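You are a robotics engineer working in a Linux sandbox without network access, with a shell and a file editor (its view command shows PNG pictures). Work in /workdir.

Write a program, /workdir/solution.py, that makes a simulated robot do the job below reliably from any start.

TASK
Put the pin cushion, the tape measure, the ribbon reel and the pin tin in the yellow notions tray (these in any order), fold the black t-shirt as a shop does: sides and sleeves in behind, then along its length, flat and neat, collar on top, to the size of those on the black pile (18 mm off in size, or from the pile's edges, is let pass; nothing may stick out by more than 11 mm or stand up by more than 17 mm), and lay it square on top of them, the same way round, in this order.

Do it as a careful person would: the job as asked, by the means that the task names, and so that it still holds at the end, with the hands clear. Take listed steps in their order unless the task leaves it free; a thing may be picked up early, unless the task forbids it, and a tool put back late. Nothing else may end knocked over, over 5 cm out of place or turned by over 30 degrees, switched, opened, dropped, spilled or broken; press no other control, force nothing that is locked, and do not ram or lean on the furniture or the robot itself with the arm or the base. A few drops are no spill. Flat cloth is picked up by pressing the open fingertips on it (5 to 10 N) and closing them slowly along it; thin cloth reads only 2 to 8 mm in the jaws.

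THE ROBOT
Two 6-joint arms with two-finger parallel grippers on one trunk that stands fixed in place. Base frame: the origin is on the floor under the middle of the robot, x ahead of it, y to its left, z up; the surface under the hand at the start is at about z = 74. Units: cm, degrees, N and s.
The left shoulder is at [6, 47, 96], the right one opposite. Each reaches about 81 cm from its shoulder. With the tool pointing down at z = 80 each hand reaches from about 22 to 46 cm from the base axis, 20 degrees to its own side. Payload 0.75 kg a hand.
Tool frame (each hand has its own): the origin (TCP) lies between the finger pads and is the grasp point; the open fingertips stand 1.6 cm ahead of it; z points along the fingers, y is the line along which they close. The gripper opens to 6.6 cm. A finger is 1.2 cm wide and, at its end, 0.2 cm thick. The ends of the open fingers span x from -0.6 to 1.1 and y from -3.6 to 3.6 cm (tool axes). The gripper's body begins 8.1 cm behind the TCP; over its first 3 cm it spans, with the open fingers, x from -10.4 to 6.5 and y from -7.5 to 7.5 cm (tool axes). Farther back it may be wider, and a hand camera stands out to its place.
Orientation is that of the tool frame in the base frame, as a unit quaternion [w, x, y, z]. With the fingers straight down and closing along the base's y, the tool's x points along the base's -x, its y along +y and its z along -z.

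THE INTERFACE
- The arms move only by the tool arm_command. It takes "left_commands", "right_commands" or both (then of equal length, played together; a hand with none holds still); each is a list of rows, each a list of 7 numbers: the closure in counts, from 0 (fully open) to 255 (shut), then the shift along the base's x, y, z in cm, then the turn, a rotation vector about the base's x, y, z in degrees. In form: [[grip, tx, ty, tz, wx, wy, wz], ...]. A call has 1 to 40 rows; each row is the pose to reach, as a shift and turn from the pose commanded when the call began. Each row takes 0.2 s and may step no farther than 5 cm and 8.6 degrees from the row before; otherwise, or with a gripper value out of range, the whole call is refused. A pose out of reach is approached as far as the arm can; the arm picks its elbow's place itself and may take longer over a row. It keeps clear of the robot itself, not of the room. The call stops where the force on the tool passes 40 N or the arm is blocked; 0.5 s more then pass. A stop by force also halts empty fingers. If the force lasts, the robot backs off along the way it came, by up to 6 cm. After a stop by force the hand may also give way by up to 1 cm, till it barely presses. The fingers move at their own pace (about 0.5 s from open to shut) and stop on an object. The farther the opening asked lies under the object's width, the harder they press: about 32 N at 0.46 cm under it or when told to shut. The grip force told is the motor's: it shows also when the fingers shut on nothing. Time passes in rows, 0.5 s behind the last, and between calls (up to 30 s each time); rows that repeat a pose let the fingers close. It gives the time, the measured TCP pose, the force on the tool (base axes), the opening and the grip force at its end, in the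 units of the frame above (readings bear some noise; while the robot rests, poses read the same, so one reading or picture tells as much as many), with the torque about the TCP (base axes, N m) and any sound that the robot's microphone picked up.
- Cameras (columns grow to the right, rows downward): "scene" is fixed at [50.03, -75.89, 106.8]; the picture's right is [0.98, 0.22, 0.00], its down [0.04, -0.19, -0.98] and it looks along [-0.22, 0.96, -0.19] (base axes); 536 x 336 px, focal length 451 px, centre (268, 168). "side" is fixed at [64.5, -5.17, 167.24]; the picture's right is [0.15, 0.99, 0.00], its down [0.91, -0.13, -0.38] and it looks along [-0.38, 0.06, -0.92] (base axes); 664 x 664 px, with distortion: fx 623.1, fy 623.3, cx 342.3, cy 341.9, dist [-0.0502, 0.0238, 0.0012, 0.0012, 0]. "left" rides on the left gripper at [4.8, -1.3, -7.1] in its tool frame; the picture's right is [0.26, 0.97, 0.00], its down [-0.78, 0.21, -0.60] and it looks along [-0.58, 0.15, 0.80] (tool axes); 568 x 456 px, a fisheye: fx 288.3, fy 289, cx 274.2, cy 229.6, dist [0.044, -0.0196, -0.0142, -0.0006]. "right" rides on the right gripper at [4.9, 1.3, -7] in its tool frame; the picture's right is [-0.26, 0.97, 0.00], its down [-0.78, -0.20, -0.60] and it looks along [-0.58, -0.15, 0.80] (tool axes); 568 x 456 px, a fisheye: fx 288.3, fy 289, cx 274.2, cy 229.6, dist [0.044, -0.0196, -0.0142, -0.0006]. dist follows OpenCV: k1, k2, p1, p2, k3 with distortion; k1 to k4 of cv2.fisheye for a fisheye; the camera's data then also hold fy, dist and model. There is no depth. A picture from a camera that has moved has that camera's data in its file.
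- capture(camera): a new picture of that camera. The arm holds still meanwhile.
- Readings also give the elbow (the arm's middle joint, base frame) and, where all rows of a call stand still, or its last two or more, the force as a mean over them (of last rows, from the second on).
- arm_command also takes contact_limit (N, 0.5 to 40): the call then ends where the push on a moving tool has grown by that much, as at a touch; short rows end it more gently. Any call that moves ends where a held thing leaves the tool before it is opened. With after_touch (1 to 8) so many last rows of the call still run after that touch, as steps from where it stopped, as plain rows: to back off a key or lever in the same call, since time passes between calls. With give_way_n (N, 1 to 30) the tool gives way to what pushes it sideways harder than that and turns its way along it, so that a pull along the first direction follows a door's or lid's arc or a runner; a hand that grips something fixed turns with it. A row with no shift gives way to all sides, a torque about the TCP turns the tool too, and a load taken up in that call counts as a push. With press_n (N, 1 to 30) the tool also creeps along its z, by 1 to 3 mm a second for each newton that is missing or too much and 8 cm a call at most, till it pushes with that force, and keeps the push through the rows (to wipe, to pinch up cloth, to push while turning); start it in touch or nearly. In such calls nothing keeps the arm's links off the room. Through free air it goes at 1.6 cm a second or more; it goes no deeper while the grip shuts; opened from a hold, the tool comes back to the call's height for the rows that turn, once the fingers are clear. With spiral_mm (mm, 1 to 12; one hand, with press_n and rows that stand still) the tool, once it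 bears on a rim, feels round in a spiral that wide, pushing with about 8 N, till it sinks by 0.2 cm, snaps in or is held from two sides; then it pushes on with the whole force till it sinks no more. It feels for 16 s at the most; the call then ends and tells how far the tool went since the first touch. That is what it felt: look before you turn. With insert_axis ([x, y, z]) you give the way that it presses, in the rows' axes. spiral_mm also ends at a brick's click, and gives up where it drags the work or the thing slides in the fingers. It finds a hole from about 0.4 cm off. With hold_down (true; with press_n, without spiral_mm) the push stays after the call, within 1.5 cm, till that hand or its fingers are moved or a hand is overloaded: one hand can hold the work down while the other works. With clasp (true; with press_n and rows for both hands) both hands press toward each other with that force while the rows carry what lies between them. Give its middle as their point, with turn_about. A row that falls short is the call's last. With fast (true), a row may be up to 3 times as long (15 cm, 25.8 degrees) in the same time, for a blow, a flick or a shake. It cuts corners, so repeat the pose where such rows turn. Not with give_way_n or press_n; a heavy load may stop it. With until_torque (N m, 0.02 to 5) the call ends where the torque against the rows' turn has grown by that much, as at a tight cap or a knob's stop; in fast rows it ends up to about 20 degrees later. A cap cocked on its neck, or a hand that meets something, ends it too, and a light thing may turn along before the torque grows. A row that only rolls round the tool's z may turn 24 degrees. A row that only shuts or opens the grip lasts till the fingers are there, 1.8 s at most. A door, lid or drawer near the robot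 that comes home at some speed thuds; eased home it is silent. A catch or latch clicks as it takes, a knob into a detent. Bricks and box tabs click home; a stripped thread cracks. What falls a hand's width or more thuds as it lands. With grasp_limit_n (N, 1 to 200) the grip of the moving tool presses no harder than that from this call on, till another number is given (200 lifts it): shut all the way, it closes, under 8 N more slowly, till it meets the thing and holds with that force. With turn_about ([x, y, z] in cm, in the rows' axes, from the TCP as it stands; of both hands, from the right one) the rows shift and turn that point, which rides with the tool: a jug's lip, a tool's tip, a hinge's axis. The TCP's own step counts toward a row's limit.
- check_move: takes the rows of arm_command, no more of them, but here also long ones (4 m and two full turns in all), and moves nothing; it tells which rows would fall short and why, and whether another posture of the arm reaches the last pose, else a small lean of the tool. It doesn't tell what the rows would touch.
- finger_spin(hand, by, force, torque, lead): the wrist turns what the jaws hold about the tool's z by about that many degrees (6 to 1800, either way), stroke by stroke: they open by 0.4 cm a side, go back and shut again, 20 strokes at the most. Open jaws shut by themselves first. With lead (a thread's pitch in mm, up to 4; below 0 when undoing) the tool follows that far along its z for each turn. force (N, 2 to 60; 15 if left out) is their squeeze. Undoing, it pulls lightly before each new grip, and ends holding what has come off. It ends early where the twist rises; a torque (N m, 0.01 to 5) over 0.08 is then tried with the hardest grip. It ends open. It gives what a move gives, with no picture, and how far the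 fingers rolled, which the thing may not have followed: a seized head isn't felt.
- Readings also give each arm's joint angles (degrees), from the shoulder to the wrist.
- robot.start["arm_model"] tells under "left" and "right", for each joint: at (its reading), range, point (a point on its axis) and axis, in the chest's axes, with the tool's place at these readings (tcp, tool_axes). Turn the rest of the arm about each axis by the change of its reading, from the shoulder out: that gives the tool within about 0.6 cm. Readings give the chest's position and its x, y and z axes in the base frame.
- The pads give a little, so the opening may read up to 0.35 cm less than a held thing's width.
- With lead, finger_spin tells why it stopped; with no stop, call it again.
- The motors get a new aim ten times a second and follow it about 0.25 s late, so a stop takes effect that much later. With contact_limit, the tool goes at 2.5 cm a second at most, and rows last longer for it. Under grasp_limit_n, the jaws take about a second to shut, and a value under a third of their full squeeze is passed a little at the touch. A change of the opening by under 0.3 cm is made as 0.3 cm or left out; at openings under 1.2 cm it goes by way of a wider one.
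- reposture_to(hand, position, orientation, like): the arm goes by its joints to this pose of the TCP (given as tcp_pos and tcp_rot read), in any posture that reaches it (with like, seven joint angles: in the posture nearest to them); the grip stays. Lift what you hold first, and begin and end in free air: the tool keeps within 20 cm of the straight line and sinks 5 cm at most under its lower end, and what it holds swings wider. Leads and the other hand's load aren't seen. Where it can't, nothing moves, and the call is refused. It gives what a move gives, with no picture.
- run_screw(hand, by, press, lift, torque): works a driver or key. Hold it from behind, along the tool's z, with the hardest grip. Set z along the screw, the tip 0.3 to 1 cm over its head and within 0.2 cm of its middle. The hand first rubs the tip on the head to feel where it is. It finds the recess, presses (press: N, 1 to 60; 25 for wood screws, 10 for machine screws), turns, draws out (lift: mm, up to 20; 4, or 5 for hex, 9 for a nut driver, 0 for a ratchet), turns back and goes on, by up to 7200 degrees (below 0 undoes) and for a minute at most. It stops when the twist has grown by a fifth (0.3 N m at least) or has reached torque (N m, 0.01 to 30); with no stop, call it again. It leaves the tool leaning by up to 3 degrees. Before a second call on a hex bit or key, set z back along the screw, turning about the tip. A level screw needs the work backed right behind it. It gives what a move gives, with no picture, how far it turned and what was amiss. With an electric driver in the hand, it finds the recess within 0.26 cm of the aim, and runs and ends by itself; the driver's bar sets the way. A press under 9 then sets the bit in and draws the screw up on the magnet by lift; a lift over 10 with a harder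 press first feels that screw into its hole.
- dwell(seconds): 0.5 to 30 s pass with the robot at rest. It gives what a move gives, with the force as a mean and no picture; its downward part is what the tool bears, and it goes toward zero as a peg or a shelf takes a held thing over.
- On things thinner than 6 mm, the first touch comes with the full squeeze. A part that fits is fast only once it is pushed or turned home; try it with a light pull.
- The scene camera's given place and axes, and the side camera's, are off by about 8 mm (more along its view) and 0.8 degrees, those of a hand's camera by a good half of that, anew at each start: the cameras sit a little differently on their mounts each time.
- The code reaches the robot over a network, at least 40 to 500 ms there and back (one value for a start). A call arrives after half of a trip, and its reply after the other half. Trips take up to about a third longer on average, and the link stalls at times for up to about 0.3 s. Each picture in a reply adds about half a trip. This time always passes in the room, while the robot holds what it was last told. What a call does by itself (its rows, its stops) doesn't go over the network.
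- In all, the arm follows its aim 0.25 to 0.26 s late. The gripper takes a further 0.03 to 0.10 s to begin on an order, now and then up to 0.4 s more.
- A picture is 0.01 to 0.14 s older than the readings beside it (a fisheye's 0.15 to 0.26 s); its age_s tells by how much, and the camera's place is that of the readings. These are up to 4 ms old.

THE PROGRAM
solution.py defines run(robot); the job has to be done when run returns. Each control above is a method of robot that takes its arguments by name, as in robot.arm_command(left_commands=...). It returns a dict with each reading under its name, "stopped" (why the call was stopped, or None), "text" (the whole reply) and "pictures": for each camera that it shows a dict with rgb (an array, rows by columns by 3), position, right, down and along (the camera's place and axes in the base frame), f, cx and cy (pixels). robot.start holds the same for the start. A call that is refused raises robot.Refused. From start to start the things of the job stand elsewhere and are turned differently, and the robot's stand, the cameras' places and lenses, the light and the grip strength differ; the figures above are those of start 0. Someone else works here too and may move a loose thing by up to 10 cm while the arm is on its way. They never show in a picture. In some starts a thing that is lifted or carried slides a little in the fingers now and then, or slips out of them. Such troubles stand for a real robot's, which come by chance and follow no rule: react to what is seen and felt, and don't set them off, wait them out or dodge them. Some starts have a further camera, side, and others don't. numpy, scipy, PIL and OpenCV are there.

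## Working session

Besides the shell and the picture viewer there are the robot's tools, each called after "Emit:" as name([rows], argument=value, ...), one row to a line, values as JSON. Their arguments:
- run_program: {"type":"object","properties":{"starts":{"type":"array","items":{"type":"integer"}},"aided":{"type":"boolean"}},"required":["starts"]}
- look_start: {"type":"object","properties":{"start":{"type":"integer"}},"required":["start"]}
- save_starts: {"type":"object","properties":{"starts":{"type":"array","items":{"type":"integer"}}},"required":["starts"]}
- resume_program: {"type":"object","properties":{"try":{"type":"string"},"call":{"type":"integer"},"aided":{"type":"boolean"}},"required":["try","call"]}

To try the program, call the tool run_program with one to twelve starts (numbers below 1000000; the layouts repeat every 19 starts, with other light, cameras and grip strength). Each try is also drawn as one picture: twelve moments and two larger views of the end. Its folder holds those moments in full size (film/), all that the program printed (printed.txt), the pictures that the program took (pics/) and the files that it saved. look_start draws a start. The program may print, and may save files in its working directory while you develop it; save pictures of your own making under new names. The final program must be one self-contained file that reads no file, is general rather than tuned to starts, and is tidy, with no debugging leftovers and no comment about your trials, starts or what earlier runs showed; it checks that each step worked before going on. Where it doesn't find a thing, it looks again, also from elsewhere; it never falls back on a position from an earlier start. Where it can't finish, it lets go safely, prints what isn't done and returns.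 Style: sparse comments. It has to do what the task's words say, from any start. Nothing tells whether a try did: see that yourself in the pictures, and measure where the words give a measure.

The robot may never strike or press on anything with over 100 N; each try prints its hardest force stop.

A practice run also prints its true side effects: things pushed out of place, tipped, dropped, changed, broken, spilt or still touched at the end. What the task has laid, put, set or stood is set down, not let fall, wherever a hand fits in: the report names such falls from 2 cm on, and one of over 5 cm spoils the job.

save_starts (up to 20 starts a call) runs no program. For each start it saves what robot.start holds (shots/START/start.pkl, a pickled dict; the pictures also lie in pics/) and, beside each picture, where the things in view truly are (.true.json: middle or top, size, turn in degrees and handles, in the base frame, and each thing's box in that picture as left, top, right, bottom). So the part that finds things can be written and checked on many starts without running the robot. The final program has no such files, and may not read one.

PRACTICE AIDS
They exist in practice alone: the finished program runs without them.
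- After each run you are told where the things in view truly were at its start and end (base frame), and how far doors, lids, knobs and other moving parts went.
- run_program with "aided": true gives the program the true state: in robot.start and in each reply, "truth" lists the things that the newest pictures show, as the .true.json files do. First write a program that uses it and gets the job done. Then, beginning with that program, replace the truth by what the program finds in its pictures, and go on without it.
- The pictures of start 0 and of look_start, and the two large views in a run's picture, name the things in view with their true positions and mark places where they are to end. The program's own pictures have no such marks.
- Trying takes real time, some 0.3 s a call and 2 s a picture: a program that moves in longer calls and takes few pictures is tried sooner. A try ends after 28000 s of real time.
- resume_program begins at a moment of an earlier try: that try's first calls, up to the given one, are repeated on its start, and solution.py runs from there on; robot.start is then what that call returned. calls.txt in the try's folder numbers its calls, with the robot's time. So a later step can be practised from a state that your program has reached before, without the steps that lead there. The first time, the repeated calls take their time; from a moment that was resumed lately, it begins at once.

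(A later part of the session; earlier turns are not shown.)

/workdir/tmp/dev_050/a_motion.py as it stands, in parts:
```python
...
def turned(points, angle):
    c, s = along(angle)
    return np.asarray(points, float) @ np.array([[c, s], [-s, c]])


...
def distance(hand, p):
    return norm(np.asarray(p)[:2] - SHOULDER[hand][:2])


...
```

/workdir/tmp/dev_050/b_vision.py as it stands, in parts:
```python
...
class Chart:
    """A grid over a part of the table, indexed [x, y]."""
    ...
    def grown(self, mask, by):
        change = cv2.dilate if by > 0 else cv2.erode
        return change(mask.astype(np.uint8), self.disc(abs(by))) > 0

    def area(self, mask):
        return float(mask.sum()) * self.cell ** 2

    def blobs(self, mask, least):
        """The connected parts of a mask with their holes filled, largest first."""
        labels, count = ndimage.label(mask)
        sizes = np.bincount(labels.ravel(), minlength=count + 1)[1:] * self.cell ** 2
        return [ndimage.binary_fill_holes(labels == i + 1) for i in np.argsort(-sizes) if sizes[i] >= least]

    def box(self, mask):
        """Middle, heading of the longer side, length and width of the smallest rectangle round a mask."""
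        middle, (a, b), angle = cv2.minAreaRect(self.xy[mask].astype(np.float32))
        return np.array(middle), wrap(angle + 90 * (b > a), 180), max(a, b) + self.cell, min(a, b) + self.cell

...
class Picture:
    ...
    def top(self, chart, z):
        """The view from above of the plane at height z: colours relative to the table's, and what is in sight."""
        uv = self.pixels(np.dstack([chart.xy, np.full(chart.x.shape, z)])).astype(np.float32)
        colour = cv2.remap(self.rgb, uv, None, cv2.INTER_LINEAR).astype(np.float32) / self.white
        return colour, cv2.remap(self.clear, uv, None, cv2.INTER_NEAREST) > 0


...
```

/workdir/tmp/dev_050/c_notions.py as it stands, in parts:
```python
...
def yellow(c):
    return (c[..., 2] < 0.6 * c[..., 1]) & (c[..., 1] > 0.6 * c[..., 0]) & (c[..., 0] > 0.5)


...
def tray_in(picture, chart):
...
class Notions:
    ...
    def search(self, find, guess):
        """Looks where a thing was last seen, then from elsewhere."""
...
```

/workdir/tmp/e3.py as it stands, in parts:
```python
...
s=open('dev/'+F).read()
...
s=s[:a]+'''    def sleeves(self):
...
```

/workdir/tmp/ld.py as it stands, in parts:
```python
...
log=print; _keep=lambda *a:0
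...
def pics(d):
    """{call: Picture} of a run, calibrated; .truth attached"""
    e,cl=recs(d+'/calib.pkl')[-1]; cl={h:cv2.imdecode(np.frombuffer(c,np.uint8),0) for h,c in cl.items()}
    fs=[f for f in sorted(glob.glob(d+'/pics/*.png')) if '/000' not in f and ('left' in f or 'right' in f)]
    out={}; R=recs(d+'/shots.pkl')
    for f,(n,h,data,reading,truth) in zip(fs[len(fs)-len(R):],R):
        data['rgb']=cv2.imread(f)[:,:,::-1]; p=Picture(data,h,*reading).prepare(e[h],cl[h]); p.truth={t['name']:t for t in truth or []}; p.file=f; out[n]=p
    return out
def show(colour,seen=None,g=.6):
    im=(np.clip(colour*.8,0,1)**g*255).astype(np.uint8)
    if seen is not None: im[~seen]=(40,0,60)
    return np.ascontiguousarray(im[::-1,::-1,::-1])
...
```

View /workdir/tmp/a.png

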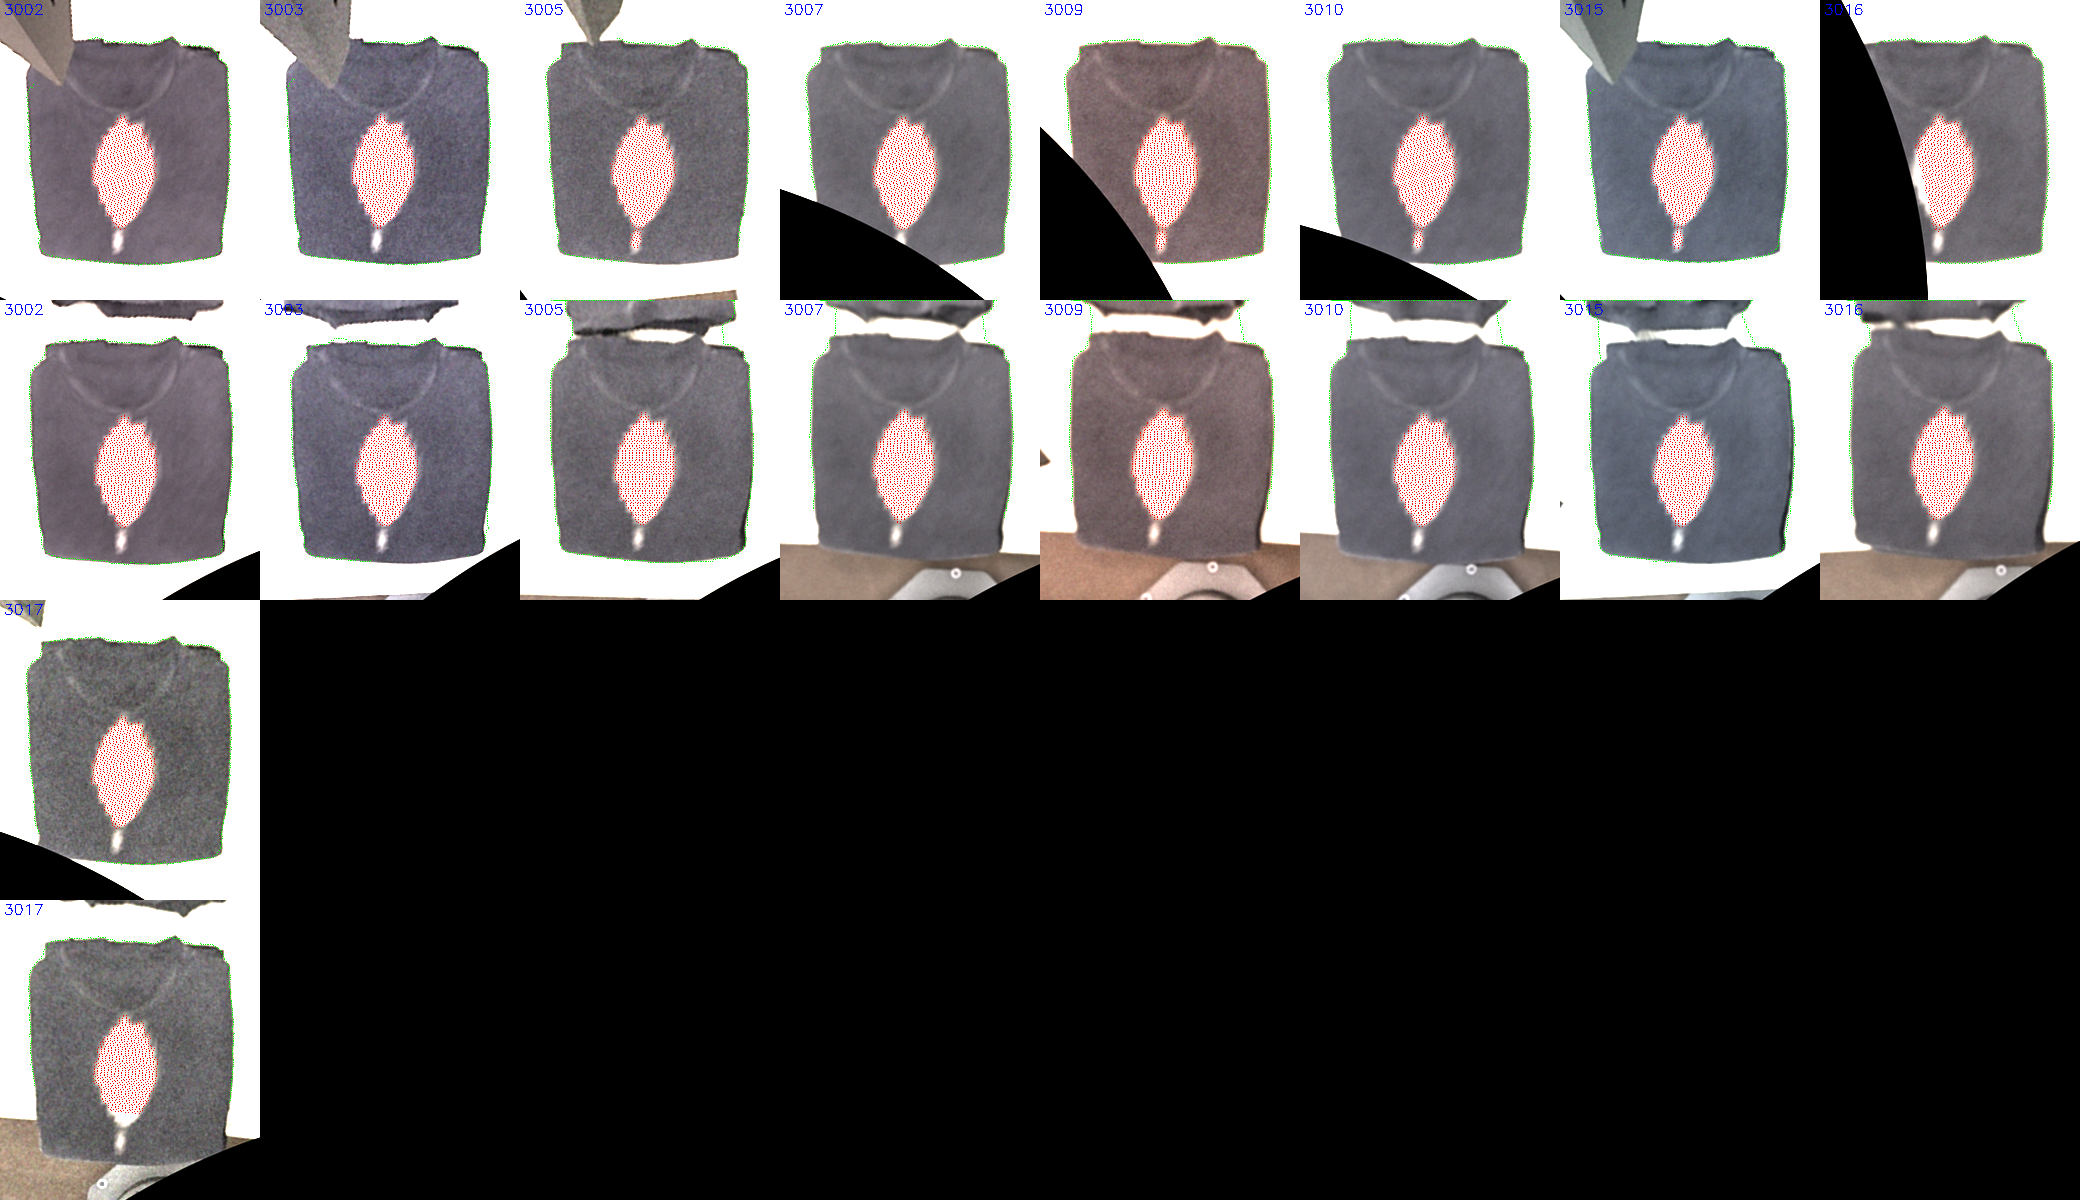

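```bash
cd /workdir; cut -c1-190 runs/050_start3019/log.txt | sed -n '33,125p'
```

```text
[  63] calib 656 {'left': [0.84, -0.14, -0.94, -1.58, -1.06, -1.54, 0.41, 0.26, -0.05, -0.58, 0.09, 0.49], 'right': [-0.5, 0.21, -0.82, 1.81, -3.38, -1.14, -0.62, -0.13, -0.05, -0.67, -0.17,
[  65] table 30.25 44.75 pile [62.85, -61.8, 0.0] tray [[66.69, 8.57], -67.52]
[  70] #25 t=31.5 r 6 to [34.0, -32.0, 104.0] tilt 0 err [-0.1, 0.2, 0.4] F [3, 1, 1] w 6.6   
[  74] #26 t=34.5 l 12 to [63.8, 9.2, 95.0] tilt 34 err [0.2, 0.0, 0.3] F [-3, 2, -1] w 6.6   
[  76] #27 pic left 
[  78] #28 t=36.0 l 4 to [63.1, 8.9, 101.0] tilt 38 err [0.2, -0.0, -0.1] F [1, -1, -1] w 6.6   
[  79] #29 pic left 
[  82] #30 t=38.5 l 9 to [38.1, 13.0, 105.0] tilt 0 err [0.1, -0.1, 0.2] F [4, -4, 2] w 6.6   
[  84] #31 pic left 
[  87] #32 t=41.2 l 10 to [58.9, 5.6, 81.0] tilt 25 err [0.1, -0.0, 0.2] F [-4, 4, 0] w 2.6   
[  89] #33 t=42.2 l 2 to [58.9, 5.6, 75.0] tilt 25 err [1.1, -0.7, 3.2] F [-4, 4, 19] w 2.56   
[  90] #34 t=43.0 l 1 to [57.9, 6.3, 74.0] tilt 25 err [1.8, -1.2, 4.3] F [7, -4, 13] w 2.53   
[  91] #35 t=44.0 l 1 to [57.9, 6.3, 74.0] tilt 25 err [1.2, -1.4, 4.0] F [4, -2, 11] w 0.0 {'grasp_limit_n': 200}  
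[  93] #36 t=45.0 l 1 to [57.9, 6.3, 74.0] tilt 25 err [0.7, -0.7, 2.1] F [1, 0, 1] w 2.6   
[  95] #37 t=46.0 l 2 to [57.9, 6.3, 81.0] tilt 25 err [0.0, -0.2, -0.0] F [0, 0, -2] w 2.6   
[  98] #38 t=48.6 l 10 to [63.6, 9.4, 95.0] tilt 34 err [0.1, 0.0, -0.9] F [-1, 2, -1] w 6.59   
[ 100] #39 pic left 
[ 102] #40 t=50.2 l 4 to [63.0, 9.1, 101.0] tilt 38 err [0.1, -0.1, 0.0] F [1, -2, -2] w 6.59   
[ 104] #41 pic left 
[ 107] #42 t=52.7 l 9 to [38.1, 13.0, 105.0] tilt 0 err [0.0, -0.2, 0.2] F [4, -4, 1] w 6.59   
[ 109] #43 pic left 
[ 112] #44 t=55.4 l 10 to [60.1, 5.5, 81.0] tilt 28 err [0.1, 0.1, 0.2] F [-5, 3, 0] w 2.65   
[ 113] #45 t=56.4 l 2 to [60.1, 5.5, 75.0] tilt 28 err [1.0, -0.7, 3.3] F [-7, 6, 19] w 2.62   
[ 115] #46 t=57.2 l 1 to [59.1, 6.2, 74.0] tilt 28 err [1.7, -1.1, 4.3] F [7, -5, 12] w 2.57   
[ 116] #47 t=58.2 l 1 to [59.1, 6.2, 74.0] tilt 28 err [1.2, -1.3, 4.0] F [4, -4, 10] w 0.0 {'grasp_limit_n': 200}  
[ 117] #48 t=59.2 l 1 to [59.1, 6.2, 74.0] tilt 28 err [0.6, -0.6, 2.3] F [0, 0, 0] w 2.6   
[ 118] #49 t=60.2 l 2 to [59.1, 6.2, 81.0] tilt 28 err [0.0, -0.1, -0.1] F [0, -1, -2] w 2.6   
[ 122] #50 t=62.8 l 10 to [64.8, 9.3, 95.0] tilt 37 err [0.0, -0.0, -0.6] F [-3, 1, -1] w 6.59   
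[ 124] #51 pic left 
[ 126] #52 t=64.5 l 4 to [64.1, 9.0, 101.0] tilt 42 err [0.2, 0.1, -0.3] F [2, -1, -1] w 6.59   
[ 127] #53 pic left 
[ 130] #54 t=67.0 l 9 to [38.1, 13.0, 105.0] tilt 0 err [0.1, -0.0, 0.2] F [4, -4, 1] w 6.59   
[ 131] #55 pic left 
[ 135] #56 t=69.9 l 10 to [61.3, 5.6, 81.0] tilt 31 err [0.1, 0.2, 0.3] F [-6, 3, 0] w 2.65   
[ 136] #57 t=70.9 l 2 to [61.3, 5.6, 75.0] tilt 31 err [1.0, -0.6, 3.4] F [-7, 6, 19] w 2.6   
[ 137] #58 t=71.7 l 1 to [60.3, 6.2, 74.0] tilt 31 err [1.7, -1.0, 4.4] F [6, -6, 11] w 2.57   
[ 139] #59 t=72.7 l 1 to [60.3, 6.2, 74.0] tilt 31 err [1.2, -1.1, 4.0] F [3, -2, 11] w 0.0 {'grasp_limit_n': 200}  
[ 140] #60 t=73.7 l 1 to [60.3, 6.2, 74.0] tilt 31 err [0.7, -0.5, 2.4] F [-1, 0, 1] w 2.6   
[ 141] #61 t=74.7 l 2 to [60.3, 6.2, 81.0] tilt 31 err [0.0, -0.0, -0.1] F [0, 1, -2] w 2.6   
[ 144] #62 t=77.3 l 10 to [66.0, 9.4, 95.0] tilt 39 err [0.1, -0.0, -0.1] F [-5, 3, -1] w 6.6   
[ 146] #63 pic left 
[ 147] #64 t=78.8 l 4 to [65.3, 9.2, 101.0] tilt 43 err [0.3, 0.0, -0.0] F [3, -2, -1] w 6.6   
[ 149] #65 pic left 
[ 151] #66 t=81.4 l 9 to [38.1, 13.0, 105.0] tilt 0 err [0.1, -0.2, 0.2] F [4, -4, 2] w 6.6   
[ 152] #67 pic left 
[ 155] #68 t=84.1 l 10 to [62.5, 6.0, 81.0] tilt 34 err [0.2, 0.1, 0.3] F [-5, 4, 1] w 2.62   
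[ 157] #69 t=85.3 l 2 to [62.5, 6.0, 75.0] tilt 34 err [1.2, -0.8, 3.5] F [-6, 5, 19] w 2.54   
[ 158] #70 t=86.0 l 1 to [61.5, 6.8, 74.0] tilt 34 err [1.7, -1.2, 4.6] F [6, -5, 12] w 2.52   
[ 160] #71 t=87.0 l 1 to [61.5, 6.8, 74.0] tilt 34 err [1.2, -1.4, 4.1] F [3, -4, 11] w 0.0 {'grasp_limit_n': 200}  
[ 161] #72 t=88.0 l 1 to [61.5, 6.8, 74.0] tilt 34 err [1.7, -0.7, 4.5] F [1, 1, 13] w 2.51   
[ 162] #73 t=89.0 l 2 to [61.5, 6.8, 81.0] tilt 34 err [0.2, 0.1, -0.2] F [0, 0, -3] w 2.6   
[ 165] #74 t=91.6 l 10 to [67.2, 9.7, 95.0] tilt 41 err [0.1, 0.0, -0.3] F [-4, 2, -2] w 6.59   
[ 167] #75 pic left 
[ 168] #76 t=93.1 l 4 to [66.6, 9.4, 101.0] tilt 46 err [0.3, 0.1, -0.0] F [7, -4, 0] w 6.59   
[ 170] #77 pic left 
[ 173] #78 t=95.8 l 10 to [38.1, 13.0, 105.0] tilt 0 err [0.0, -0.2, 0.3] F [3, -4, 1] w 6.59   
[ 174] #79 pic left 
[ 176] #80 t=97.9 l 6 to [34.0, 32.0, 104.0] tilt 0 err [0.0, -0.3, 0.4] F [3, -1, 2] w 6.59   
[ 178] #81 t=98.9 r 2 to [34.0, -32.0, 104.0] tilt 0 err [-0.2, -0.0, 0.4] F [0, 1, 0] w 6.6   
[ 178] FAILED putting the notions in the tray, and all that follows Traceback (most recent call last):
  File "solution.py", line 1781, in attempt
    step()
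    ~~~~^^
  File "solution.py", line 679, in clear_away
    blocking = self.make_room() if aside else []
               ~~~~~~~~~~~~~~^^
  File "solution.py", line 699, in make_room
    self.slide_tray(goal, yaw + turn, 2.0)
    ~~~~~~~~~~~~~~~^^^^^^^^^^^^^^^^^^^^^^^
  File "solution.py", line 732, in slide_tray
    raise Trouble("the tray could not be slid to its place")
<run_path>.Trouble: the tray could not be slid to its place

[ 181] #82 t=101.9 l 12 to [66.8, 10.0, 95.0] tilt 40 err [0.2, -0.0, 0.3] F [-4, 2, 0] w 6.59   
[ 183] #83 pic left 
[ 184] #84 t=103.4 l 4 to [66.1, 9.8, 101.0] tilt 44 err [0.3, -0.0, 0.0] F [5, -3, 1] w 6.59   
[ 186] #85 pic left 
[ 189] #86 t=106.2 l 10 to [38.1, 13.0, 105.0] tilt 0 err [0.1, -0.1, 0.3] F [4, -5, 1] w 6.59   
[ 191] #87 pic left 
[ 194] #88 t=109.1 l 11 to [66.8, 17.3, 81.0] tilt 26 err [-0.0, -0.0, 0.3] F [-5, 2, 1] w 2.6   
[ 196] #89 t=110.1 l 2 to [66.8, 17.3, 75.0] tilt 26 err [0.2, -0.0, 0.6] F [1, 0, 1] w 2.6   
[ 197] #90 t=110.8 l 1 to [66.6, 17.3, 74.4] tilt 26 err [0.4, -0.1, 1.0] F [-4, 2, 14] w 2.62   
[ 199] #91 t=111.8 l 1 to [66.6, 17.3, 74.4] tilt 26 err [0.4, 0.0, 0.9] F [-4, 2, 8] w 0.46 {'grasp_limit_n': 200}  
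[ 201] #92 t=113.1 l 3 to [63.4, 16.4, 75.6] tilt 26 err [0.0, 0.0, -0.3] F [6, -4, -4] w 0.24   
[ 202] #93 t=113.9 l 1 to [63.4, 16.4, 75.0] tilt 26 err [0.2, 0.1, 0.3] F [0, 0, 1] w 0.24   
[ 203] #94 t=114.7 l 1 to [63.2, 16.3, 74.7] tilt 26 err [0.6, 0.1, 0.6] F [0, 1, 9] w 0.24   
[ 205] #95 t=115.7 l 1 to [63.2, 16.3, 74.7] tilt 26 err [0.5, -0.2, 0.8] F [1, -1, 5] w 2.58   
[ 207] #96 t=116.9 l 3 to [63.2, 16.3, 81.7] tilt 26 err [0.1, -0.1, -0.0] F [0, 0, -1] w 2.64   
[ 209] #97 t=118.8 l 7 to [63.6, 9.4, 95.0] tilt 34 err [0.0, -0.3, 0.3] F [-6, 4, -2] w 6.6   
[ 211] #98 pic left 
[ 212] #99 t=120.4 l 4 to [63.0, 9.1, 101.0] tilt 38 err [0.2, -0.1, 0.2] F [4, -3, -1] w 6.6   
[ 214] #100 pic left 
[ 216] #101 t=122.9 l 9 to [38.1, 13.0, 105.0] tilt 0 err [0.0, -0.0, 0.2] F [4, -3, 1] w 6.6   
```

```bash
cd /workdir; n=$(grep -n "\] PILE" runs/050_start3011/log.txt | head -1 | cut -d: -f1); cut -c1-200 runs/050_start3011/log.txt | sed -n "$n,+75p"
```

```text
[2031] PILE [57.18, -42.28, -25.26] [22.56, 19.97] [0, 0] []
[2034] PUSH [2.0, -4.6, -14.0, 15.4] expect [46.54, -31.19, -39.15]
[2039] #202 t=389.7 r 12 to [68.5, -52.7, 74.8] tilt 14 err [0.3, -0.3, 0.7] F [-2, 0, 5] w 2.4   
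[2052] #203 t=394.6 r 21 to [52.7, -42.1, 75.5] tilt 20 err [0.8, -1.1, 0.9] F [7, -2, 5] w 2.4   
[2054] #204 t=396.6 r 6 to [54.7, -43.7, 91.0] tilt 20 err [0.1, -0.0, -0.1] F [2, 1, -2] w 2.38   
[2056] #205 t=399.1 r 9 to [40.8, -33.8, 111.0] tilt 5 err [0.0, 0.1, 0.1] F [2, 1, -2] w 6.6   
[2057] #206 pic right 
[2057] PILE [46.58, -32.13, -46.79] [22.58, 19.98] [0, 0] []
[2059] PUSH [2.0, 4.6, -14.0, 11.55] expect [37.68, -25.27, -0.41]
[2062] #207 t=404.1 r 13 to [60.0, -39.7, 75.1] tilt 19 err [0.3, -0.2, 1.0] F [-8, -1, 13] w 6.6   
[2064] #208 t=405.9 r 5 to [61.7, -41.5, 91.0] tilt 16 err [0.2, 0.0, -0.0] F [1, 0, -3] w 6.6   
[2067] #209 t=408.6 r 10 to [39.7, -33.4, 111.0] tilt 6 err [0.0, -0.1, 0.1] F [2, 1, -2] w 6.6   
[2068] #210 pic right 
[2068] PILE [46.56, -32.06, -47.55] [22.6, 19.99] [0, 0] []
[2069] PUSH [2.0, 0.0, -14.0, 15.4] expect [36.65, -20.43, -23.54]
[2073] #211 t=413.5 r 13 to [56.5, -42.9, 75.2] tilt 20 err [0.2, -0.1, 1.0] F [-3, 0, 15] w 6.6   
[2076] #212 t=415.5 r 6 to [58.2, -44.8, 91.0] tilt 20 err [0.1, 0.0, -0.0] F [1, -1, -1] w 6.6   
[2078] #213 t=418.2 r 10 to [39.7, -33.3, 111.0] tilt 5 err [-0.0, -0.1, 0.2] F [1, 0, -1] w 6.6   
[2079] #214 pic right 
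[2080] PILE [46.69, -32.06, -47.53] [22.63, 20.0] [0, 0] []
[2082] PUSH [2.0, -4.6, 0.0, 3.3] expect [44.65, -29.47, -55.89]
[2086] #215 t=424.4 r 13 to [53.2, -46.0, 75.4] tilt 20 err [0.2, -0.1, 0.8] F [-4, -1, 12] w 6.53   
[2092] #216 t=427.7 r 13 to [47.4, -41.8, 76.6] tilt 21 err [0.2, -0.1, 0.0] F [4, 0, -2] w 6.6   
[2094] #217 t=429.4 r 5 to [48.8, -43.8, 91.0] tilt 21 err [0.1, -0.1, 0.1] F [0, 0, -2] w 6.6   
[2096] #218 t=432.5 r 12 to [37.9, -31.2, 111.0] tilt 6 err [0.0, -0.1, 0.2] F [1, 0, -1] w 6.6   
[2098] #219 pic right 
[2098] PILE [43.81, -28.55, -58.09] [22.64, 20.02] [0, 0] []
[2098] PUSH [2.0, 0.0, -14.0, 15.4] expect [36.19, -15.3, -34.05]
[2102] #220 t=437.4 r 15 to [51.6, -41.0, 75.4] tilt 21 err [0.1, 0.0, 1.0] F [-8, -3, 20] w 6.6   
[2105] #221 t=439.3 r 6 to [52.9, -43.2, 91.0] tilt 21 err [0.3, -0.2, -0.0] F [1, 0, -2] w 6.6   
[2108] #222 t=442.6 r 13 to [37.1, -30.5, 111.0] tilt 6 err [0.1, -0.3, 0.3] F [0, 1, -2] w 6.6   
[2110] #223 pic right 
[2110] PILE [44.16, -28.87, -57.15] [22.66, 20.04] [0, 0] []
[2111] PUSH [2.0, 6.9, 0.0, 8.8] expect [37.56, -23.24, -23.71]
[2116] #224 t=447.5 r 15 to [56.0, -38.7, 75.3] tilt 20 err [0.2, -0.0, 1.0] F [-6, -1, 15] w 6.6   
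[2119] #225 t=449.4 r 6 to [57.4, -40.8, 91.0] tilt 20 err [0.3, -0.3, -0.0] F [2, 0, -1] w 6.6   
[2121] #226 t=452.6 r 12 to [37.4, -30.7, 111.0] tilt 5 err [0.1, -0.1, 0.1] F [1, 2, -2] w 6.6   
[2122] #227 pic right 
[2122] PILE [44.54, -29.17, -55.74] [22.67, 20.05] [0, 0] []
[2124] PUSH [1.0, -6.9, 0.0, 2.2] expect [46.44, -28.07, -64.1]
[2127] #228 t=457.6 r 10 to [30.9, -32.9, 75.4] tilt 4 err [-0.0, 0.0, 0.0] F [1, 0, 1] w 6.6   
[2133] #229 t=460.7 r 12 to [35.1, -28.5, 75.5] tilt 9 err [0.0, -0.3, -0.1] F [-2, -1, 2] w 6.6   
[2135] #230 t=462.4 r 5 to [32.8, -29.6, 91.0] tilt 9 err [0.2, -0.0, 0.1] F [1, 1, -2] w 6.6   
[2137] #231 t=464.8 r 8 to [39.4, -30.0, 111.0] tilt 5 err [0.1, 0.1, -0.1] F [-3, -2, -2] w 6.6   
[2138] #232 pic right 
[2139] PILE [47.1, -27.57, -62.18] [22.69, 20.07] [0, 0] []
[2139] PUSH [2.0, 4.6, -14.0, 11.55] expect [40.33, -18.6, -15.72]
[2144] #233 t=469.9 r 16 to [58.0, -38.5, 75.1] tilt 20 err [0.2, -0.1, 1.2] F [-6, -2, 15] w 4.38   
[2146] #234 t=471.8 r 6 to [59.2, -40.7, 91.0] tilt 20 err [0.1, -0.2, 0.0] F [1, -1, -1] w 4.3   
[2149] #235 t=475.1 r 13 to [40.3, -29.4, 111.0] tilt 5 err [0.1, -0.2, 0.2] F [1, 0, -2] w 6.6   
[2151] #236 pic right 
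[2151] PILE [47.45, -27.82, -61.01] [22.7, 20.08] [0, 0] []
[2152] PUSH [3.0, 0.0, 0.0, 4.95] expect [43.12, -30.22, -61.01]
[2157] #237 t=480.1 r 13 to [59.2, -21.3, 75.1] tilt 1 err [-0.1, -0.0, -0.1] F [-4, -2, 0] w 6.6   
[2164] #238 t=483.2 r 12 to [52.3, -25.2, 75.3] tilt 18 err [0.1, 0.1, -0.0] F [5, 3, -3] w 6.6   
[2167] #239 t=485.1 r 6 to [54.4, -23.9, 91.0] tilt 9 err [0.2, -0.1, -0.1] F [4, 2, -2] w 6.6   
[2170] #240 t=487.7 r 9 to [36.3, -32.0, 111.0] tilt 5 err [0.2, 0.1, 0.2] F [3, 2, 1] w 6.6   
[2172] #241 pic right 
[2172] PILE [42.61, -30.34, -71.65] [22.72, 20.08] [0, 0] []
[2173] PUSH [2.0, 4.6, -14.0, 11.55] expect [37.4, -20.39, -25.16]
[2179] #242 t=493.8 r 17 to [51.6, -42.9, 75.2] tilt 20 err [0.1, 0.0, 1.2] F [-2, 0, 4] w 6.6  stopped in row 17 (right hand): the force on the tool passed its limit at 40 N (the readings are from af
[2179] TEXT ['stops so far: 1, the hardest at 40 N', 'stopped in row 17 (right hand): the force on the tool passed its limit at 40 N (the readings are from after the stop); the commanded pose is now t
[2182] #243 t=495.7 r 5 to [52.5, -45.3, 91.0] tilt 21 err [-0.1, -0.0, -0.1] F [2, 0, -1] w 6.6   
[2185] #244 t=499.2 r 14 to [35.8, -32.1, 111.0] tilt 6 err [-0.1, -0.1, 0.0] F [1, 0, -1] w 6.6   
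[2187] #245 pic right 
[2187] PILE [42.66, -30.37, -71.51] [22.73, 20.08] [0, 0] []
[2188] PUSH [1.0, 6.9, 0.0, 3.3] expect [45.65, -28.99, -58.97]
[2192] #246 t=503.8 r 10 to [31.4, -39.0, 75.3] tilt 3 err [-0.2, -0.1, -0.2] F [1, 0, 1] w 6.6   
[2199] #247 t=506.9 r 12 to [39.1, -38.3, 75.6] tilt 11 err [-0.2, -0.0, -0.3] F [-3, -1, 2] w 6.6   
[2202] #248 t=508.6 r 5 to [36.9, -39.6, 91.0] tilt 11 err [-0.0, 0.0, 0.0] F [-1, 0, -2] w 6.6   
[2205] #249 t=510.9 r 8 to [38.9, -30.7, 111.0] tilt 5 err [-0.1, 0.0, -0.2] F [-3, -2, -2] w 6.6   
[2207] #250 pic right 
[2207] PILE [46.51, -29.09, -62.59] [22.75, 20.1] [0, 0] []
[2208] PUSH [2.0, 2.3, -14.0, 15.4] expect [37.89, -16.76, -19.51]
[2213] #251 t=515.6 r 16 to [55.4, -41.1, 75.1] tilt 21 err [-0.0, 0.0, 1.2] F [-7, -1, 22] w 6.6   
[2216] #252 t=517.6 r 6 to [56.5, -43.4, 91.0] tilt 21 err [0.0, -0.2, -0.1] F [0, 0, -2] w 6.6   
```

```bash
cd /workdir; cat > tmp/pw.py <<'EOF'
exec(open('tmp/ld.py').read())
import re
A=[]
for d in sorted(glob.glob('runs/050*')):
    L=open(d+'/log.txt').read().split('\n'); pose=None; cur=None; topped=False
    for l in L:
        if 'ONPILE' in l: topped=True
        if '] PILE ' in l:
            m=re.search(r'PILE (\[.*?\]) (\[.*?\])',l); new=np.array(eval(m[1])); size=np.array(eval(m[2]))
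            if cur: cur['after']=new; A.append(cur); cur=None
            pose=new
        elif '] PUSH ' in l:
            m=re.search(r'PUSH (\[.*?\]) expect (\[.*?\])',l); cur=dict(run=d[14:],push=eval(m[1]),expect=np.array(eval(m[2])),before=pose,size=size,moves=[],top=topped)
        elif cur:
            m=re.search(r'#(\d+) t=(\S+) ([lr]) (\d+) to (\[.*?\]) tilt (\d+) err (\[.*?\]) F (\[.*?\]) w (\S+) (.*)',l)
            if m: cur['moves'].append((m[3],eval(m[5]),int(m[6]),eval(m[7]),eval(m[8]),float(m[9]),m[10]))
for a in sorted(A,key=lambda a:(a['push'][0]%2,a['push'][0],distance('left' if a['moves'][0][0]=='l' else 'right',a['moves'][0][1]))):
    f,lv,sl,tr=a['push']; way=a['before'][2]+90*f
    e=turned(a['expect'][:2]-a['before'][:2],-way); g=turned(a['after'][:2]-a['before'][:2],-way); s,m=a['moves'][:2]
    h='left' if m[0]=='l' else 'right'
    print(a['run'],m[0],'T' if a['top'] else ' ','f%d %4.1f %3d %4.1f'%(f,lv,sl,tr),'d %4.1f %4.1f %3.0f'%(*(g-e),a['after'][2]-a['expect'][2]),'| r %2.0f t%2d w%.0f z %.1f e %4.1f F %2d'%(distance(h,s[1]),s[2],s[5],s[1][2]-74,s[3][2],s[4][2]),'| r %2.0f z %.1f e %4.1f F %2d'%(distance(h,m[1]),m[1][2]-74,m[3][2],m[4][2]) if m[1][2]<80 else '| ABORT','STOP'*('limit' in m[6]+s[6]))
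EOF
python tmp/pw.py
```

```text
3015 r T f0  4.6   0  4.5 d  0.9 -0.1  -2 | r 25 t11 w4 z 1.2 e -0.1 F  1 | r 33 z 1.2 e -0.2 F  2 
3007 r T f0 -6.9   0  6.0 d  0.8  1.3   8 | r 36 t12 w6 z 1.0 e  0.4 F  1 | r 46 z 0.8 e  0.3 F  5 
3011 r   f0  4.6   0 16.0 d  0.8 -0.9  -4 | r 38 t21 w7 z 1.3 e -0.0 F  0 | r 39 z 1.3 e -0.3 F  2 
3009 r T f0  6.9   0  1.5 d  1.3  0.0  -3 | r 44 t21 w7 z 0.8 e -0.0 F  1 | r 49 z 0.7 e  0.0 F  0 
3016 r T f0  6.9   0  6.0 d  0.6 -0.1  -9 | r 46 t20 w7 z 0.8 e -0.1 F  4 | r 57 z 0.7 e -0.1 F  2 
3011 r   f2  4.6 -14 11.6 d -11.1 -1.9 -46 | r 46 t20 w7 z 1.2 e  1.2 F  4 | ABORT STOP
3011 r   f2  0.0 -14 15.4 d -15.7  0.4 -23 | r 46 t21 w7 z 1.4 e  1.0 F 20 | ABORT 
3011 r   f2 -4.6   0  3.3 d  1.2 -0.0  -2 | r 47 t20 w7 z 1.4 e  0.8 F 12 | r 42 z 2.6 e  0.0 F -2 
3011 r   f2  2.3 -14 15.4 d -15.3 -2.1 -41 | r 50 t21 w7 z 1.1 e  1.2 F 22 | ABORT 
3011 r   f2  0.0 -14 15.4 d -15.4  0.4 -24 | r 51 t20 w7 z 1.2 e  1.0 F 15 | ABORT 
3011 r   f2  6.9   0  8.8 d -8.8 -2.6 -32 | r 51 t20 w7 z 1.3 e  1.0 F 15 | ABORT 
3011 r   f2  6.9   0 11.6 d -11.0 -4.4 -43 | r 53 t20 w7 z 1.3 e  1.0 F 17 | ABORT 
3011 r   f2  4.6 -14 11.6 d -11.5 -2.0 -45 | r 53 t20 w4 z 1.1 e  1.2 F 15 | ABORT 
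3011 r   f2  4.6 -14 11.6 d -11.0 -1.8 -47 | r 54 t19 w7 z 1.1 e  1.0 F 13 | ABORT 
3005 r T f2 -6.9   0  1.5 d  2.1 -0.1   1 | r 55 t12 w5 z 0.8 e  0.2 F  1 | r 51 z 0.7 e  0.2 F -2 
3015 r   f2  0.0   0  2.2 d  1.4  0.1  -3 | r 56 t11 w4 z 0.8 e  0.5 F  1 | r 52 z 0.7 e  0.7 F  4 
3015 r T f2  6.9   0  2.2 d -2.7 -0.2 -11 | r 57 t 3 w7 z 0.5 e  1.7 F -2 | ABORT STOP
3015 r T f2  2.3   0  4.5 d  2.5 -0.3  -5 | r 58 t 1 w7 z 0.8 e  0.3 F  4 | r 50 z 1.0 e -0.2 F -2 
3005 r   f2  4.6   0  2.2 d  1.5  0.3   1 | r 58 t13 w2 z 0.8 e  0.3 F  0 | r 55 z 0.7 e  0.5 F -2 
3005 r T f2 -4.6  14  9.0 d  1.8 -1.4   5 | r 60 t 7 w4 z 0.7 e  0.5 F  0 | r 47 z 0.8 e  0.2 F -2 
3003 r   f2 -4.6   0  2.2 d  1.8 -0.4  -6 | r 61 t15 w2 z 0.7 e  0.2 F  1 | r 56 z 0.7 e -0.2 F -2 
3011 r   f2 -4.6 -14 15.4 d -0.4  0.8  -8 | r 63 t14 w2 z 0.8 e  0.7 F  5 | r 47 z 1.5 e  0.9 F  5 
3011 r   f1  6.9   0  3.3 d  0.8 -0.4  -4 | r 27 t 3 w7 z 1.3 e -0.2 F  1 | r 34 z 1.6 e -0.3 F  2 
3011 r   f1 -6.9   0  2.2 d  0.8  0.0   2 | r 29 t 4 w7 z 1.4 e  0.0 F  1 | r 34 z 1.5 e -0.1 F  2 
3005 r   f1 -4.6   0  5.0 d  0.0 -0.9   1 | r 30 t20 w7 z 1.0 e  0.4 F  1 | r 35 z 1.0 e  0.5 F 10 
3015 r   f1  0.0   0 15.4 d -0.1 -1.2   0 | r 34 t20 w7 z 1.0 e  0.0 F  1 | r 46 z 0.8 e  0.7 F 10 
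3005 r   f1  0.0   0 15.4 d -0.3 -1.1  -1 | r 35 t21 w7 z 1.0 e  0.4 F  1 | r 33 z 1.0 e  1.2 F  5 
3002 r   f1 -4.6 -14 11.6 d -0.0  0.7   3 | r 35 t21 w7 z 1.0 e  0.1 F  1 | r 44 z 0.8 e  0.3 F  6 
3003 r   f1 -4.6 -14  8.8 d -0.6  0.4   2 | r 35 t20 w7 z 0.9 e  0.0 F  1 | r 44 z 0.8 e  0.3 F  7 
3005 r   f1  2.3  14 15.4 d -0.7 -2.7  -2 | r 35 t20 w7 z 0.9 e  0.3 F  2 | r 38 z 0.9 e  1.2 F 15 
3015 r   f1 -2.3   0 11.6 d -0.4 -1.3  -1 | r 36 t20 w7 z 0.9 e  0.0 F  1 | r 36 z 0.9 e  0.9 F  5 
3005 r   f1 -4.6   0  5.0 d  0.3 -0.7  -2 | r 36 t20 w7 z 0.9 e  0.3 F  0 | r 29 z 1.0 e  0.8 F  3 
3017 r   f1 -4.6 -14  8.8 d  0.3  1.7   5 | r 37 t21 w7 z 0.9 e -0.3 F  1 | r 45 z 0.8 e -0.3 F  1 
3003 r   f1 -2.3   0 11.6 d -0.8 -0.8  -0 | r 37 t20 w7 z 0.9 e  0.2 F  0 | r 33 z 1.0 e  0.6 F  2 
3005 r   f1  2.3   0 11.6 d  0.5 -0.7  -2 | r 37 t20 w7 z 0.9 e  0.4 F  1 | r 50 z 0.7 e  0.2 F  2 
3003 r   f1  2.3  14 15.4 d -1.5 -3.0  -3 | r 37 t20 w7 z 0.9 e  0.2 F  1 | r 40 z 0.9 e  0.8 F 16 
3017 r   f1 -2.3   0  6.6 d -0.1 -0.7   1 | r 38 t20 w7 z 0.9 e -0.2 F  1 | r 40 z 0.9 e  0.2 F  1 
3002 r   f1  0.0   0  3.3 d  0.0  0.1   0 | r 38 t21 w7 z 0.9 e  0.1 F  0 | r 40 z 0.9 e  0.0 F  1 
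3015 r   f1 -4.6 -14 11.6 d -0.2 -0.1  -0 | r 38 t20 w7 z 0.9 e  0.1 F  1 | r 33 z 1.0 e  0.7 F  6 
3007 r   f1  0.0   0 11.6 d -0.6 -0.9  -1 | r 38 t21 w7 z 0.9 e  0.5 F  1 | r 42 z 0.8 e  0.9 F 10 
3016 r   f1 -2.3   0 15.4 d -0.7 -1.0   1 | r 38 t20 w7 z 0.9 e  0.2 F  1 | r 46 z 0.8 e  0.6 F  9 
3009 r   f1 -2.3   0 11.6 d -0.7 -0.1   3 | r 39 t20 w7 z 0.9 e -0.1 F  1 | r 45 z 0.8 e  0.5 F  8 
3010 r   f1 -4.6   0  5.0 d  0.5 -0.2   4 | r 39 t20 w7 z 0.9 e  0.2 F  2 | r 43 z 0.8 e  0.2 F  2 
3010 r   f1  0.0   0 11.6 d  0.5  0.3   1 | r 40 t20 w7 z 0.9 e  0.1 F  2 | r 45 z 0.8 e  0.0 F  0 
3007 r   f1 -2.3   0  8.8 d -0.5 -0.2   3 | r 40 t20 w7 z 0.9 e  0.3 F  1 | r 46 z 0.8 e  0.7 F 10 
3009 r   f1  0.0   0  5.0 d  0.4  0.1   1 | r 41 t20 w7 z 0.9 e -0.0 F  1 | r 42 z 0.8 e  0.1 F  1 
3007 r   f1  0.0   0  3.3 d  0.4  0.1   1 | r 41 t20 w7 z 0.9 e  0.5 F  2 | r 43 z 0.8 e  0.4 F  1 
3003 r   f1  4.6  14 11.6 d -0.6 -1.9  -3 | r 42 t20 w7 z 0.8 e  0.1 F  1 | r 50 z 0.7 e  0.6 F  7 
3002 r   f1  2.3  14 15.4 d  0.0 -2.9  -1 | r 42 t20 w7 z 0.8 e  0.1 F  1 | r 38 z 0.9 e  0.5 F -2 
3003 r   f1  2.3   0 15.4 d  0.2 -0.2  -1 | r 44 t21 w7 z 0.8 e  0.3 F  1 | r 40 z 0.9 e  0.3 F  1 
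3009 r   f1 -2.3   0 15.4 d -1.4 -1.0  -2 | r 45 t20 w7 z 0.8 e  0.3 F  1 | r 38 z 0.9 e  1.0 F  7 
3002 r   f1  2.3   0 15.4 d  0.3 -0.2  -1 | r 45 t20 w7 z 0.8 e  0.2 F  2 | r 43 z 0.8 e  0.2 F -2 
3017 r   f1 -2.3   0 15.4 d -1.0 -0.9  -3 | r 45 t21 w7 z 0.8 e -0.2 F  1 | r 38 z 0.9 e  0.6 F  5 
3002 r   f1  4.6  14 15.4 d  0.5 -1.8  -2 | r 46 t20 w7 z 0.8 e  0.3 F  1 | r 42 z 0.8 e  0.4 F  0 
3016 r   f1  2.3  14 15.4 d -0.1 -1.3  -2 | r 47 t20 w7 z 0.8 e  0.3 F  1 | r 43 z 0.8 e  0.6 F  2 
3007 r   f1 -2.3  14 11.6 d -0.7 -1.3  -1 | r 48 t21 w7 z 0.8 e  0.6 F  2 | r 35 z 0.9 e  1.0 F  3 
3010 r   f1  0.0  14 15.4 d -1.3 -2.3  -0 | r 49 t21 w7 z 0.7 e  0.2 F  0 | r 38 z 0.9 e  0.9 F  5 
3005 r   f1  2.3   0 15.4 d  0.7  0.4   0 | r 49 t21 w7 z 0.7 e  0.2 F  1 | r 40 z 0.9 e  0.8 F  1 
3015 r   f1  2.3   0 15.4 d  0.8  0.3  -0 | r 50 t20 w7 z 0.7 e  0.3 F  1 | r 43 z 0.8 e  0.6 F  1 
3009 r   f1  0.0   0 15.4 d -0.9 -0.1   0 | r 56 t16 w4 z 0.9 e  0.3 F  1 | r 45 z 0.8 e  1.0 F  6 
3016 r   f1  2.3  14 15.4 d  0.0 -2.1  -6 | r 57 t17 w3 z 0.9 e  0.2 F  1 | r 46 z 0.8 e  0.6 F  2 
3017 r   f1  4.6  14 15.4 d  0.0 -1.0  -1 | r 59 t18 w2 z 0.8 e  0.2 F  0 | r 49 z 0.7 e  0.6 F  3 
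3010 r   f1  4.6  14 15.4 d  0.2 -1.7  -2 | r 59 t18 w2 z 0.8 e -0.2 F  1 | r 50 z 0.7 e  1.0 F  4 
3017 r   f1  6.9  14 15.4 d  0.7 -2.3  -2 | r 61 t22 w2 z 0.9 e -0.0 F  0 | r 57 z 0.8 e  0.4 F  4 
3007 r   f1  4.6  14 15.4 d  1.3 -2.1   2 | r 61 t19 w2 z 0.8 e  0.7 F  1 | r 50 z 0.7 e  0.4 F -2 
3010 r   f1  6.9  14 15.4 d  1.1 -0.8   0 | r 61 t23 w2 z 0.9 e  0.7 F  1 | r 58 z 0.8 e  0.1 F  1 
3009 r   f1  4.6   0 15.4 d  0.4  0.7   0 | r 61 t22 w2 z 0.8 e  0.4 F  0 | r 58 z 0.7 e  0.2 F  0 
3009 r   f1  0.0   0 15.4 d -1.1 -1.1  -2 | r 64 t23 w1 z 0.7 e  0.5 F  1 | r 55 z 0.7 e  1.0 F  7 
3016 r   f1  6.9  14 15.4 d  0.7  0.2   1 | r 64 t28 w1 z 0.8 e -0.0 F  1 | r 59 z 0.7 e  0.3 F  0 
3007 r   f1  6.9  14 15.4 d  0.7 -0.7   3 | r 65 t29 w1 z 0.8 e  0.4 F  1 | r 60 z 0.7 e  0.7 F -2 
3016 r   f1 -4.6 -14 15.4 d -0.8 -0.6 -13 | r 67 t27 w1 z 0.9 e  0.2 F  2 | r 54 z 0.7 e  0.6 F  1 
3016 r T f3  2.3  14 28.0 d -0.9 -5.5 -11 | r 37 t20 w7 z 0.9 e -0.1 F  1 | r 52 z 0.7 e -0.0 F  4 
3005 r T f3  0.0   0 28.0 d -0.4  0.3  -2 | r 38 t20 w7 z 0.9 e  0.4 F  2 | r 35 z 0.9 e  0.6 F  1 
3016 r T f3  4.6   0 12.0 d  1.0 -0.4 -11 | r 43 t21 w7 z 0.8 e -0.0 F  1 | r 33 z 1.0 e  0.1 F -2 
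3002 r T f3 -2.3   0 21.0 d -0.4  0.3  -3 | r 43 t21 w7 z 0.8 e  0.2 F  1 | r 43 z 0.8 e  0.4 F  0 
3017 l T f3  4.6  14 12.0 d  0.1 -1.0  -0 | r 44 t20 w6 z 0.8 e  0.3 F  1 | r 59 z 0.7 e  0.3 F  1 
3002 l T f3  2.3   0 12.0 d -0.2 -0.7  -4 | r 44 t20 w7 z 0.8 e  0.1 F  1 | r 57 z 0.7 e  0.1 F  1 
3007 l T f3  4.6  14 16.0 d -0.8 -1.5  -3 | r 44 t20 w7 z 0.8 e -0.0 F  1 | r 63 z 0.7 e  0.1 F  1 
3003 l T f3  4.6  14 12.0 d -0.4 -1.0  -2 | r 45 t20 w7 z 0.8 e  0.0 F  1 | r 58 z 0.7 e -0.1 F  1 
3003 r T f3 -2.3 -14 16.0 d -0.3 -0.5  -4 | r 45 t21 w7 z 0.8 e  0.1 F  0 | r 38 z 0.9 e  0.2 F -3 
3009 l T f3  6.9  14 12.0 d -0.0 -1.6  -3 | r 46 t20 w6 z 0.8 e  0.1 F  1 | r 60 z 0.7 e  0.2 F  1 
3015 l T f3  4.6   0  6.0 d  0.2  0.2   2 | r 46 t20 w6 z 0.8 e -0.2 F  1 | r 53 z 0.7 e -0.3 F  1 
3016 l T f3  6.9  14 16.0 d  2.6 -2.5 -16 | r 46 t20 w7 z 0.8 e  0.2 F  1 | r 63 z 0.7 e  0.1 F  1 
3003 l   f3  6.9   0  5.0 d -0.1 -0.1  -6 | r 47 t21 w7 z 0.8 e  0.0 F  1 | r 53 z 0.7 e -0.0 F  1 
3015 r T f3 -4.6 -14 21.0 d  0.5  1.3  -2 | r 47 t20 w7 z 0.8 e  0.2 F  1 | r 45 z 0.8 e  0.3 F -2 
3005 l T f3  0.0 -14 12.0 d -0.6  1.6  -2 | r 49 t21 w6 z 0.7 e -0.1 F  1 | r 58 z 0.7 e -0.2 F  1 
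3007 r T f3  0.0   0 21.0 d -1.1  0.1  -3 | r 49 t20 w6 z 0.7 e  0.6 F  0 | r 48 z 0.8 e  0.6 F -1 
3009 r T f3  6.9   0  2.0 d -0.8 -0.2  -2 | r 49 t20 w7 z 0.7 e  0.4 F  2 | r 48 z 0.8 e  0.2 F -2 
3009 r T f3 -2.3  14  9.0 d -1.3 -1.1  -3 | r 51 t21 w7 z 0.7 e  0.4 F  1 | r 55 z 0.7 e  0.3 F  2 
3009 r T f3  2.3  14 28.0 d -1.4 -3.2  -4 | r 51 t20 w7 z 0.7 e  0.3 F  0 | r 54 z 0.7 e  0.3 F  1 
3016 r T f3  0.0   0 16.0 d  1.4  0.8 -12 | r 53 t19 w7 z 0.8 e -0.1 F  0 | r 43 z 0.8 e  0.1 F -1 
3010 r T f3 -6.9 -14 28.0 d  0.3  0.4  -7 | r 54 t21 w1 z 0.7 e  0.3 F  1 | r 62 z 0.9 e  0.2 F  1 
3002 r T f3  0.0   0 28.0 d -0.2  0.6  -3 | r 54 t17 w6 z 0.9 e -0.1 F  1 | r 39 z 0.9 e  0.2 F -2 
3007 r T f3  2.3  14 28.0 d -0.9 -3.8  -3 | r 55 t17 w6 z 0.9 e  0.5 F  1 | r 49 z 0.7 e  0.4 F -1 
3017 r T f3 -2.3   0 21.0 d -0.1 -0.0   0 | r 55 t20 w7 z 0.7 e -0.0 F  2 | r 56 z 0.7 e  0.0 F  1 
3017 r T f3  2.3  14 28.0 d -0.3 -2.6  -2 | r 55 t18 w5 z 0.9 e -0.1 F  1 | r 52 z 0.7 e -0.0 F -2 
3009 r T f3  0.0   0 28.0 d -0.8  0.4  -3 | r 56 t17 w4 z 0.9 e -0.0 F  0 | r 47 z 0.8 e  0.3 F -2 
3003 r T f3  0.0   0 28.0 d  0.3  1.0  -5 | r 57 t14 w3 z 0.8 e -0.1 F  0 | r 40 z 0.9 e  0.1 F  0 
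3011 r   f3  4.6   0  2.2 d  0.5  0.0  -4 | r 58 t 1 w7 z 1.1 e  0.1 F  1 | r 52 z 1.3 e -0.1 F  1 
3010 r T f3  0.0   0 12.0 d  0.0  0.3  -2 | r 58 t19 w3 z 0.9 e  0.4 F  0 | r 55 z 0.7 e -0.2 F -2 
3005 r T f3 -2.3 -14 28.0 d -1.1  7.4  11 | r 59 t16 w2 z 0.8 e  0.7 F  1 | r 39 z 0.9 e  0.4 F -2 
3007 r T f3  0.0   0  1.5 d -1.3  0.0  -1 | r 59 t20 w3 z 0.9 e  0.7 F  1 | r 58 z 0.8 e  0.5 F  1 
3011 r   f3  0.0   0  5.0 d  0.5 -0.1 -11 | r 59 t 1 w7 z 1.1 e -0.1 F  0 | r 51 z 1.3 e -0.0 F -3 
3015 r T f3  0.0   0 28.0 d  0.1  3.8  14 | r 60 t14 w2 z 0.7 e  0.2 F  1 | r 41 z 0.8 e  0.2 F -1 
3007 r T f3 -2.3   0  2.2 d -1.2  0.1  -1 | r 60 t22 w2 z 0.9 e  0.3 F  0 | r 60 z 0.9 e  0.5 F  1 
3010 r T f3  4.6  14 28.0 d -2.3  2.0  27 | r 64 t18 w2 z 0.8 e  0.3 F  3 | r 46 z 0.8 e  0.1 F -1 
```

```bash
cd /workdir; cat > tmp/ty.py <<'EOF'
exec(open('tmp/ld.py').read())
P=pics('runs/050_start3019'); ch=Chart(45,85,-12,30,0.2); T=[]
for n in (27,29,31,39):
    p=P[n]; c,seen=p.top(ch,75.5); y=yellow(c)&seen
    print(n,p.white,tray_in(p,ch),[ (np.round(ch.box(b)[0],1),np.round(ch.box(b)[1:],1),ch.area(b)) for b in ch.blobs(y,20)], np.median(c[ch.grown(y,-.5)],0))
    a=show(c,seen); b=a.copy(); b[y[::-1,::-1]]=(255,0,255)
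    T.append(np.vstack([p.rgb[:,:,::-1],cv2.resize(np.hstack([a,b]),(568,270))]))
cv2.imwrite('tmp/a.png',np.hstack(T))
EOF
python tmp/ty.py
```

```text
27 [204. 209. 205.] None [(array([68.8,  9.9]), array([-67.6,  18.7,  13.3]), 198.80000000000004)] [0.98039216 0.7703349  0.31219512]
29 [207. 211. 207.] None [(array([69.5, 10.3]), array([-67.4,  18.4,  11.2]), 178.84000000000003)] [0.98550725 0.7867299  0.3236715 ]
31 [218. 223. 220.] (array([66.59011841,  8.7484684 ]), 22.83364486694336) [(array([66.6,  8.7]), array([22.8, 19.1, 18.4]), 338.12000000000006)] [0.9587156  0.76233184 0.2590909 ]
39 [221. 225. 221.] None [(array([69. ,  9.4]), array([-67.4,  18.7,  15.7]), 238.88000000000005)] [0.98190045 0.7777778  0.30316743]
```

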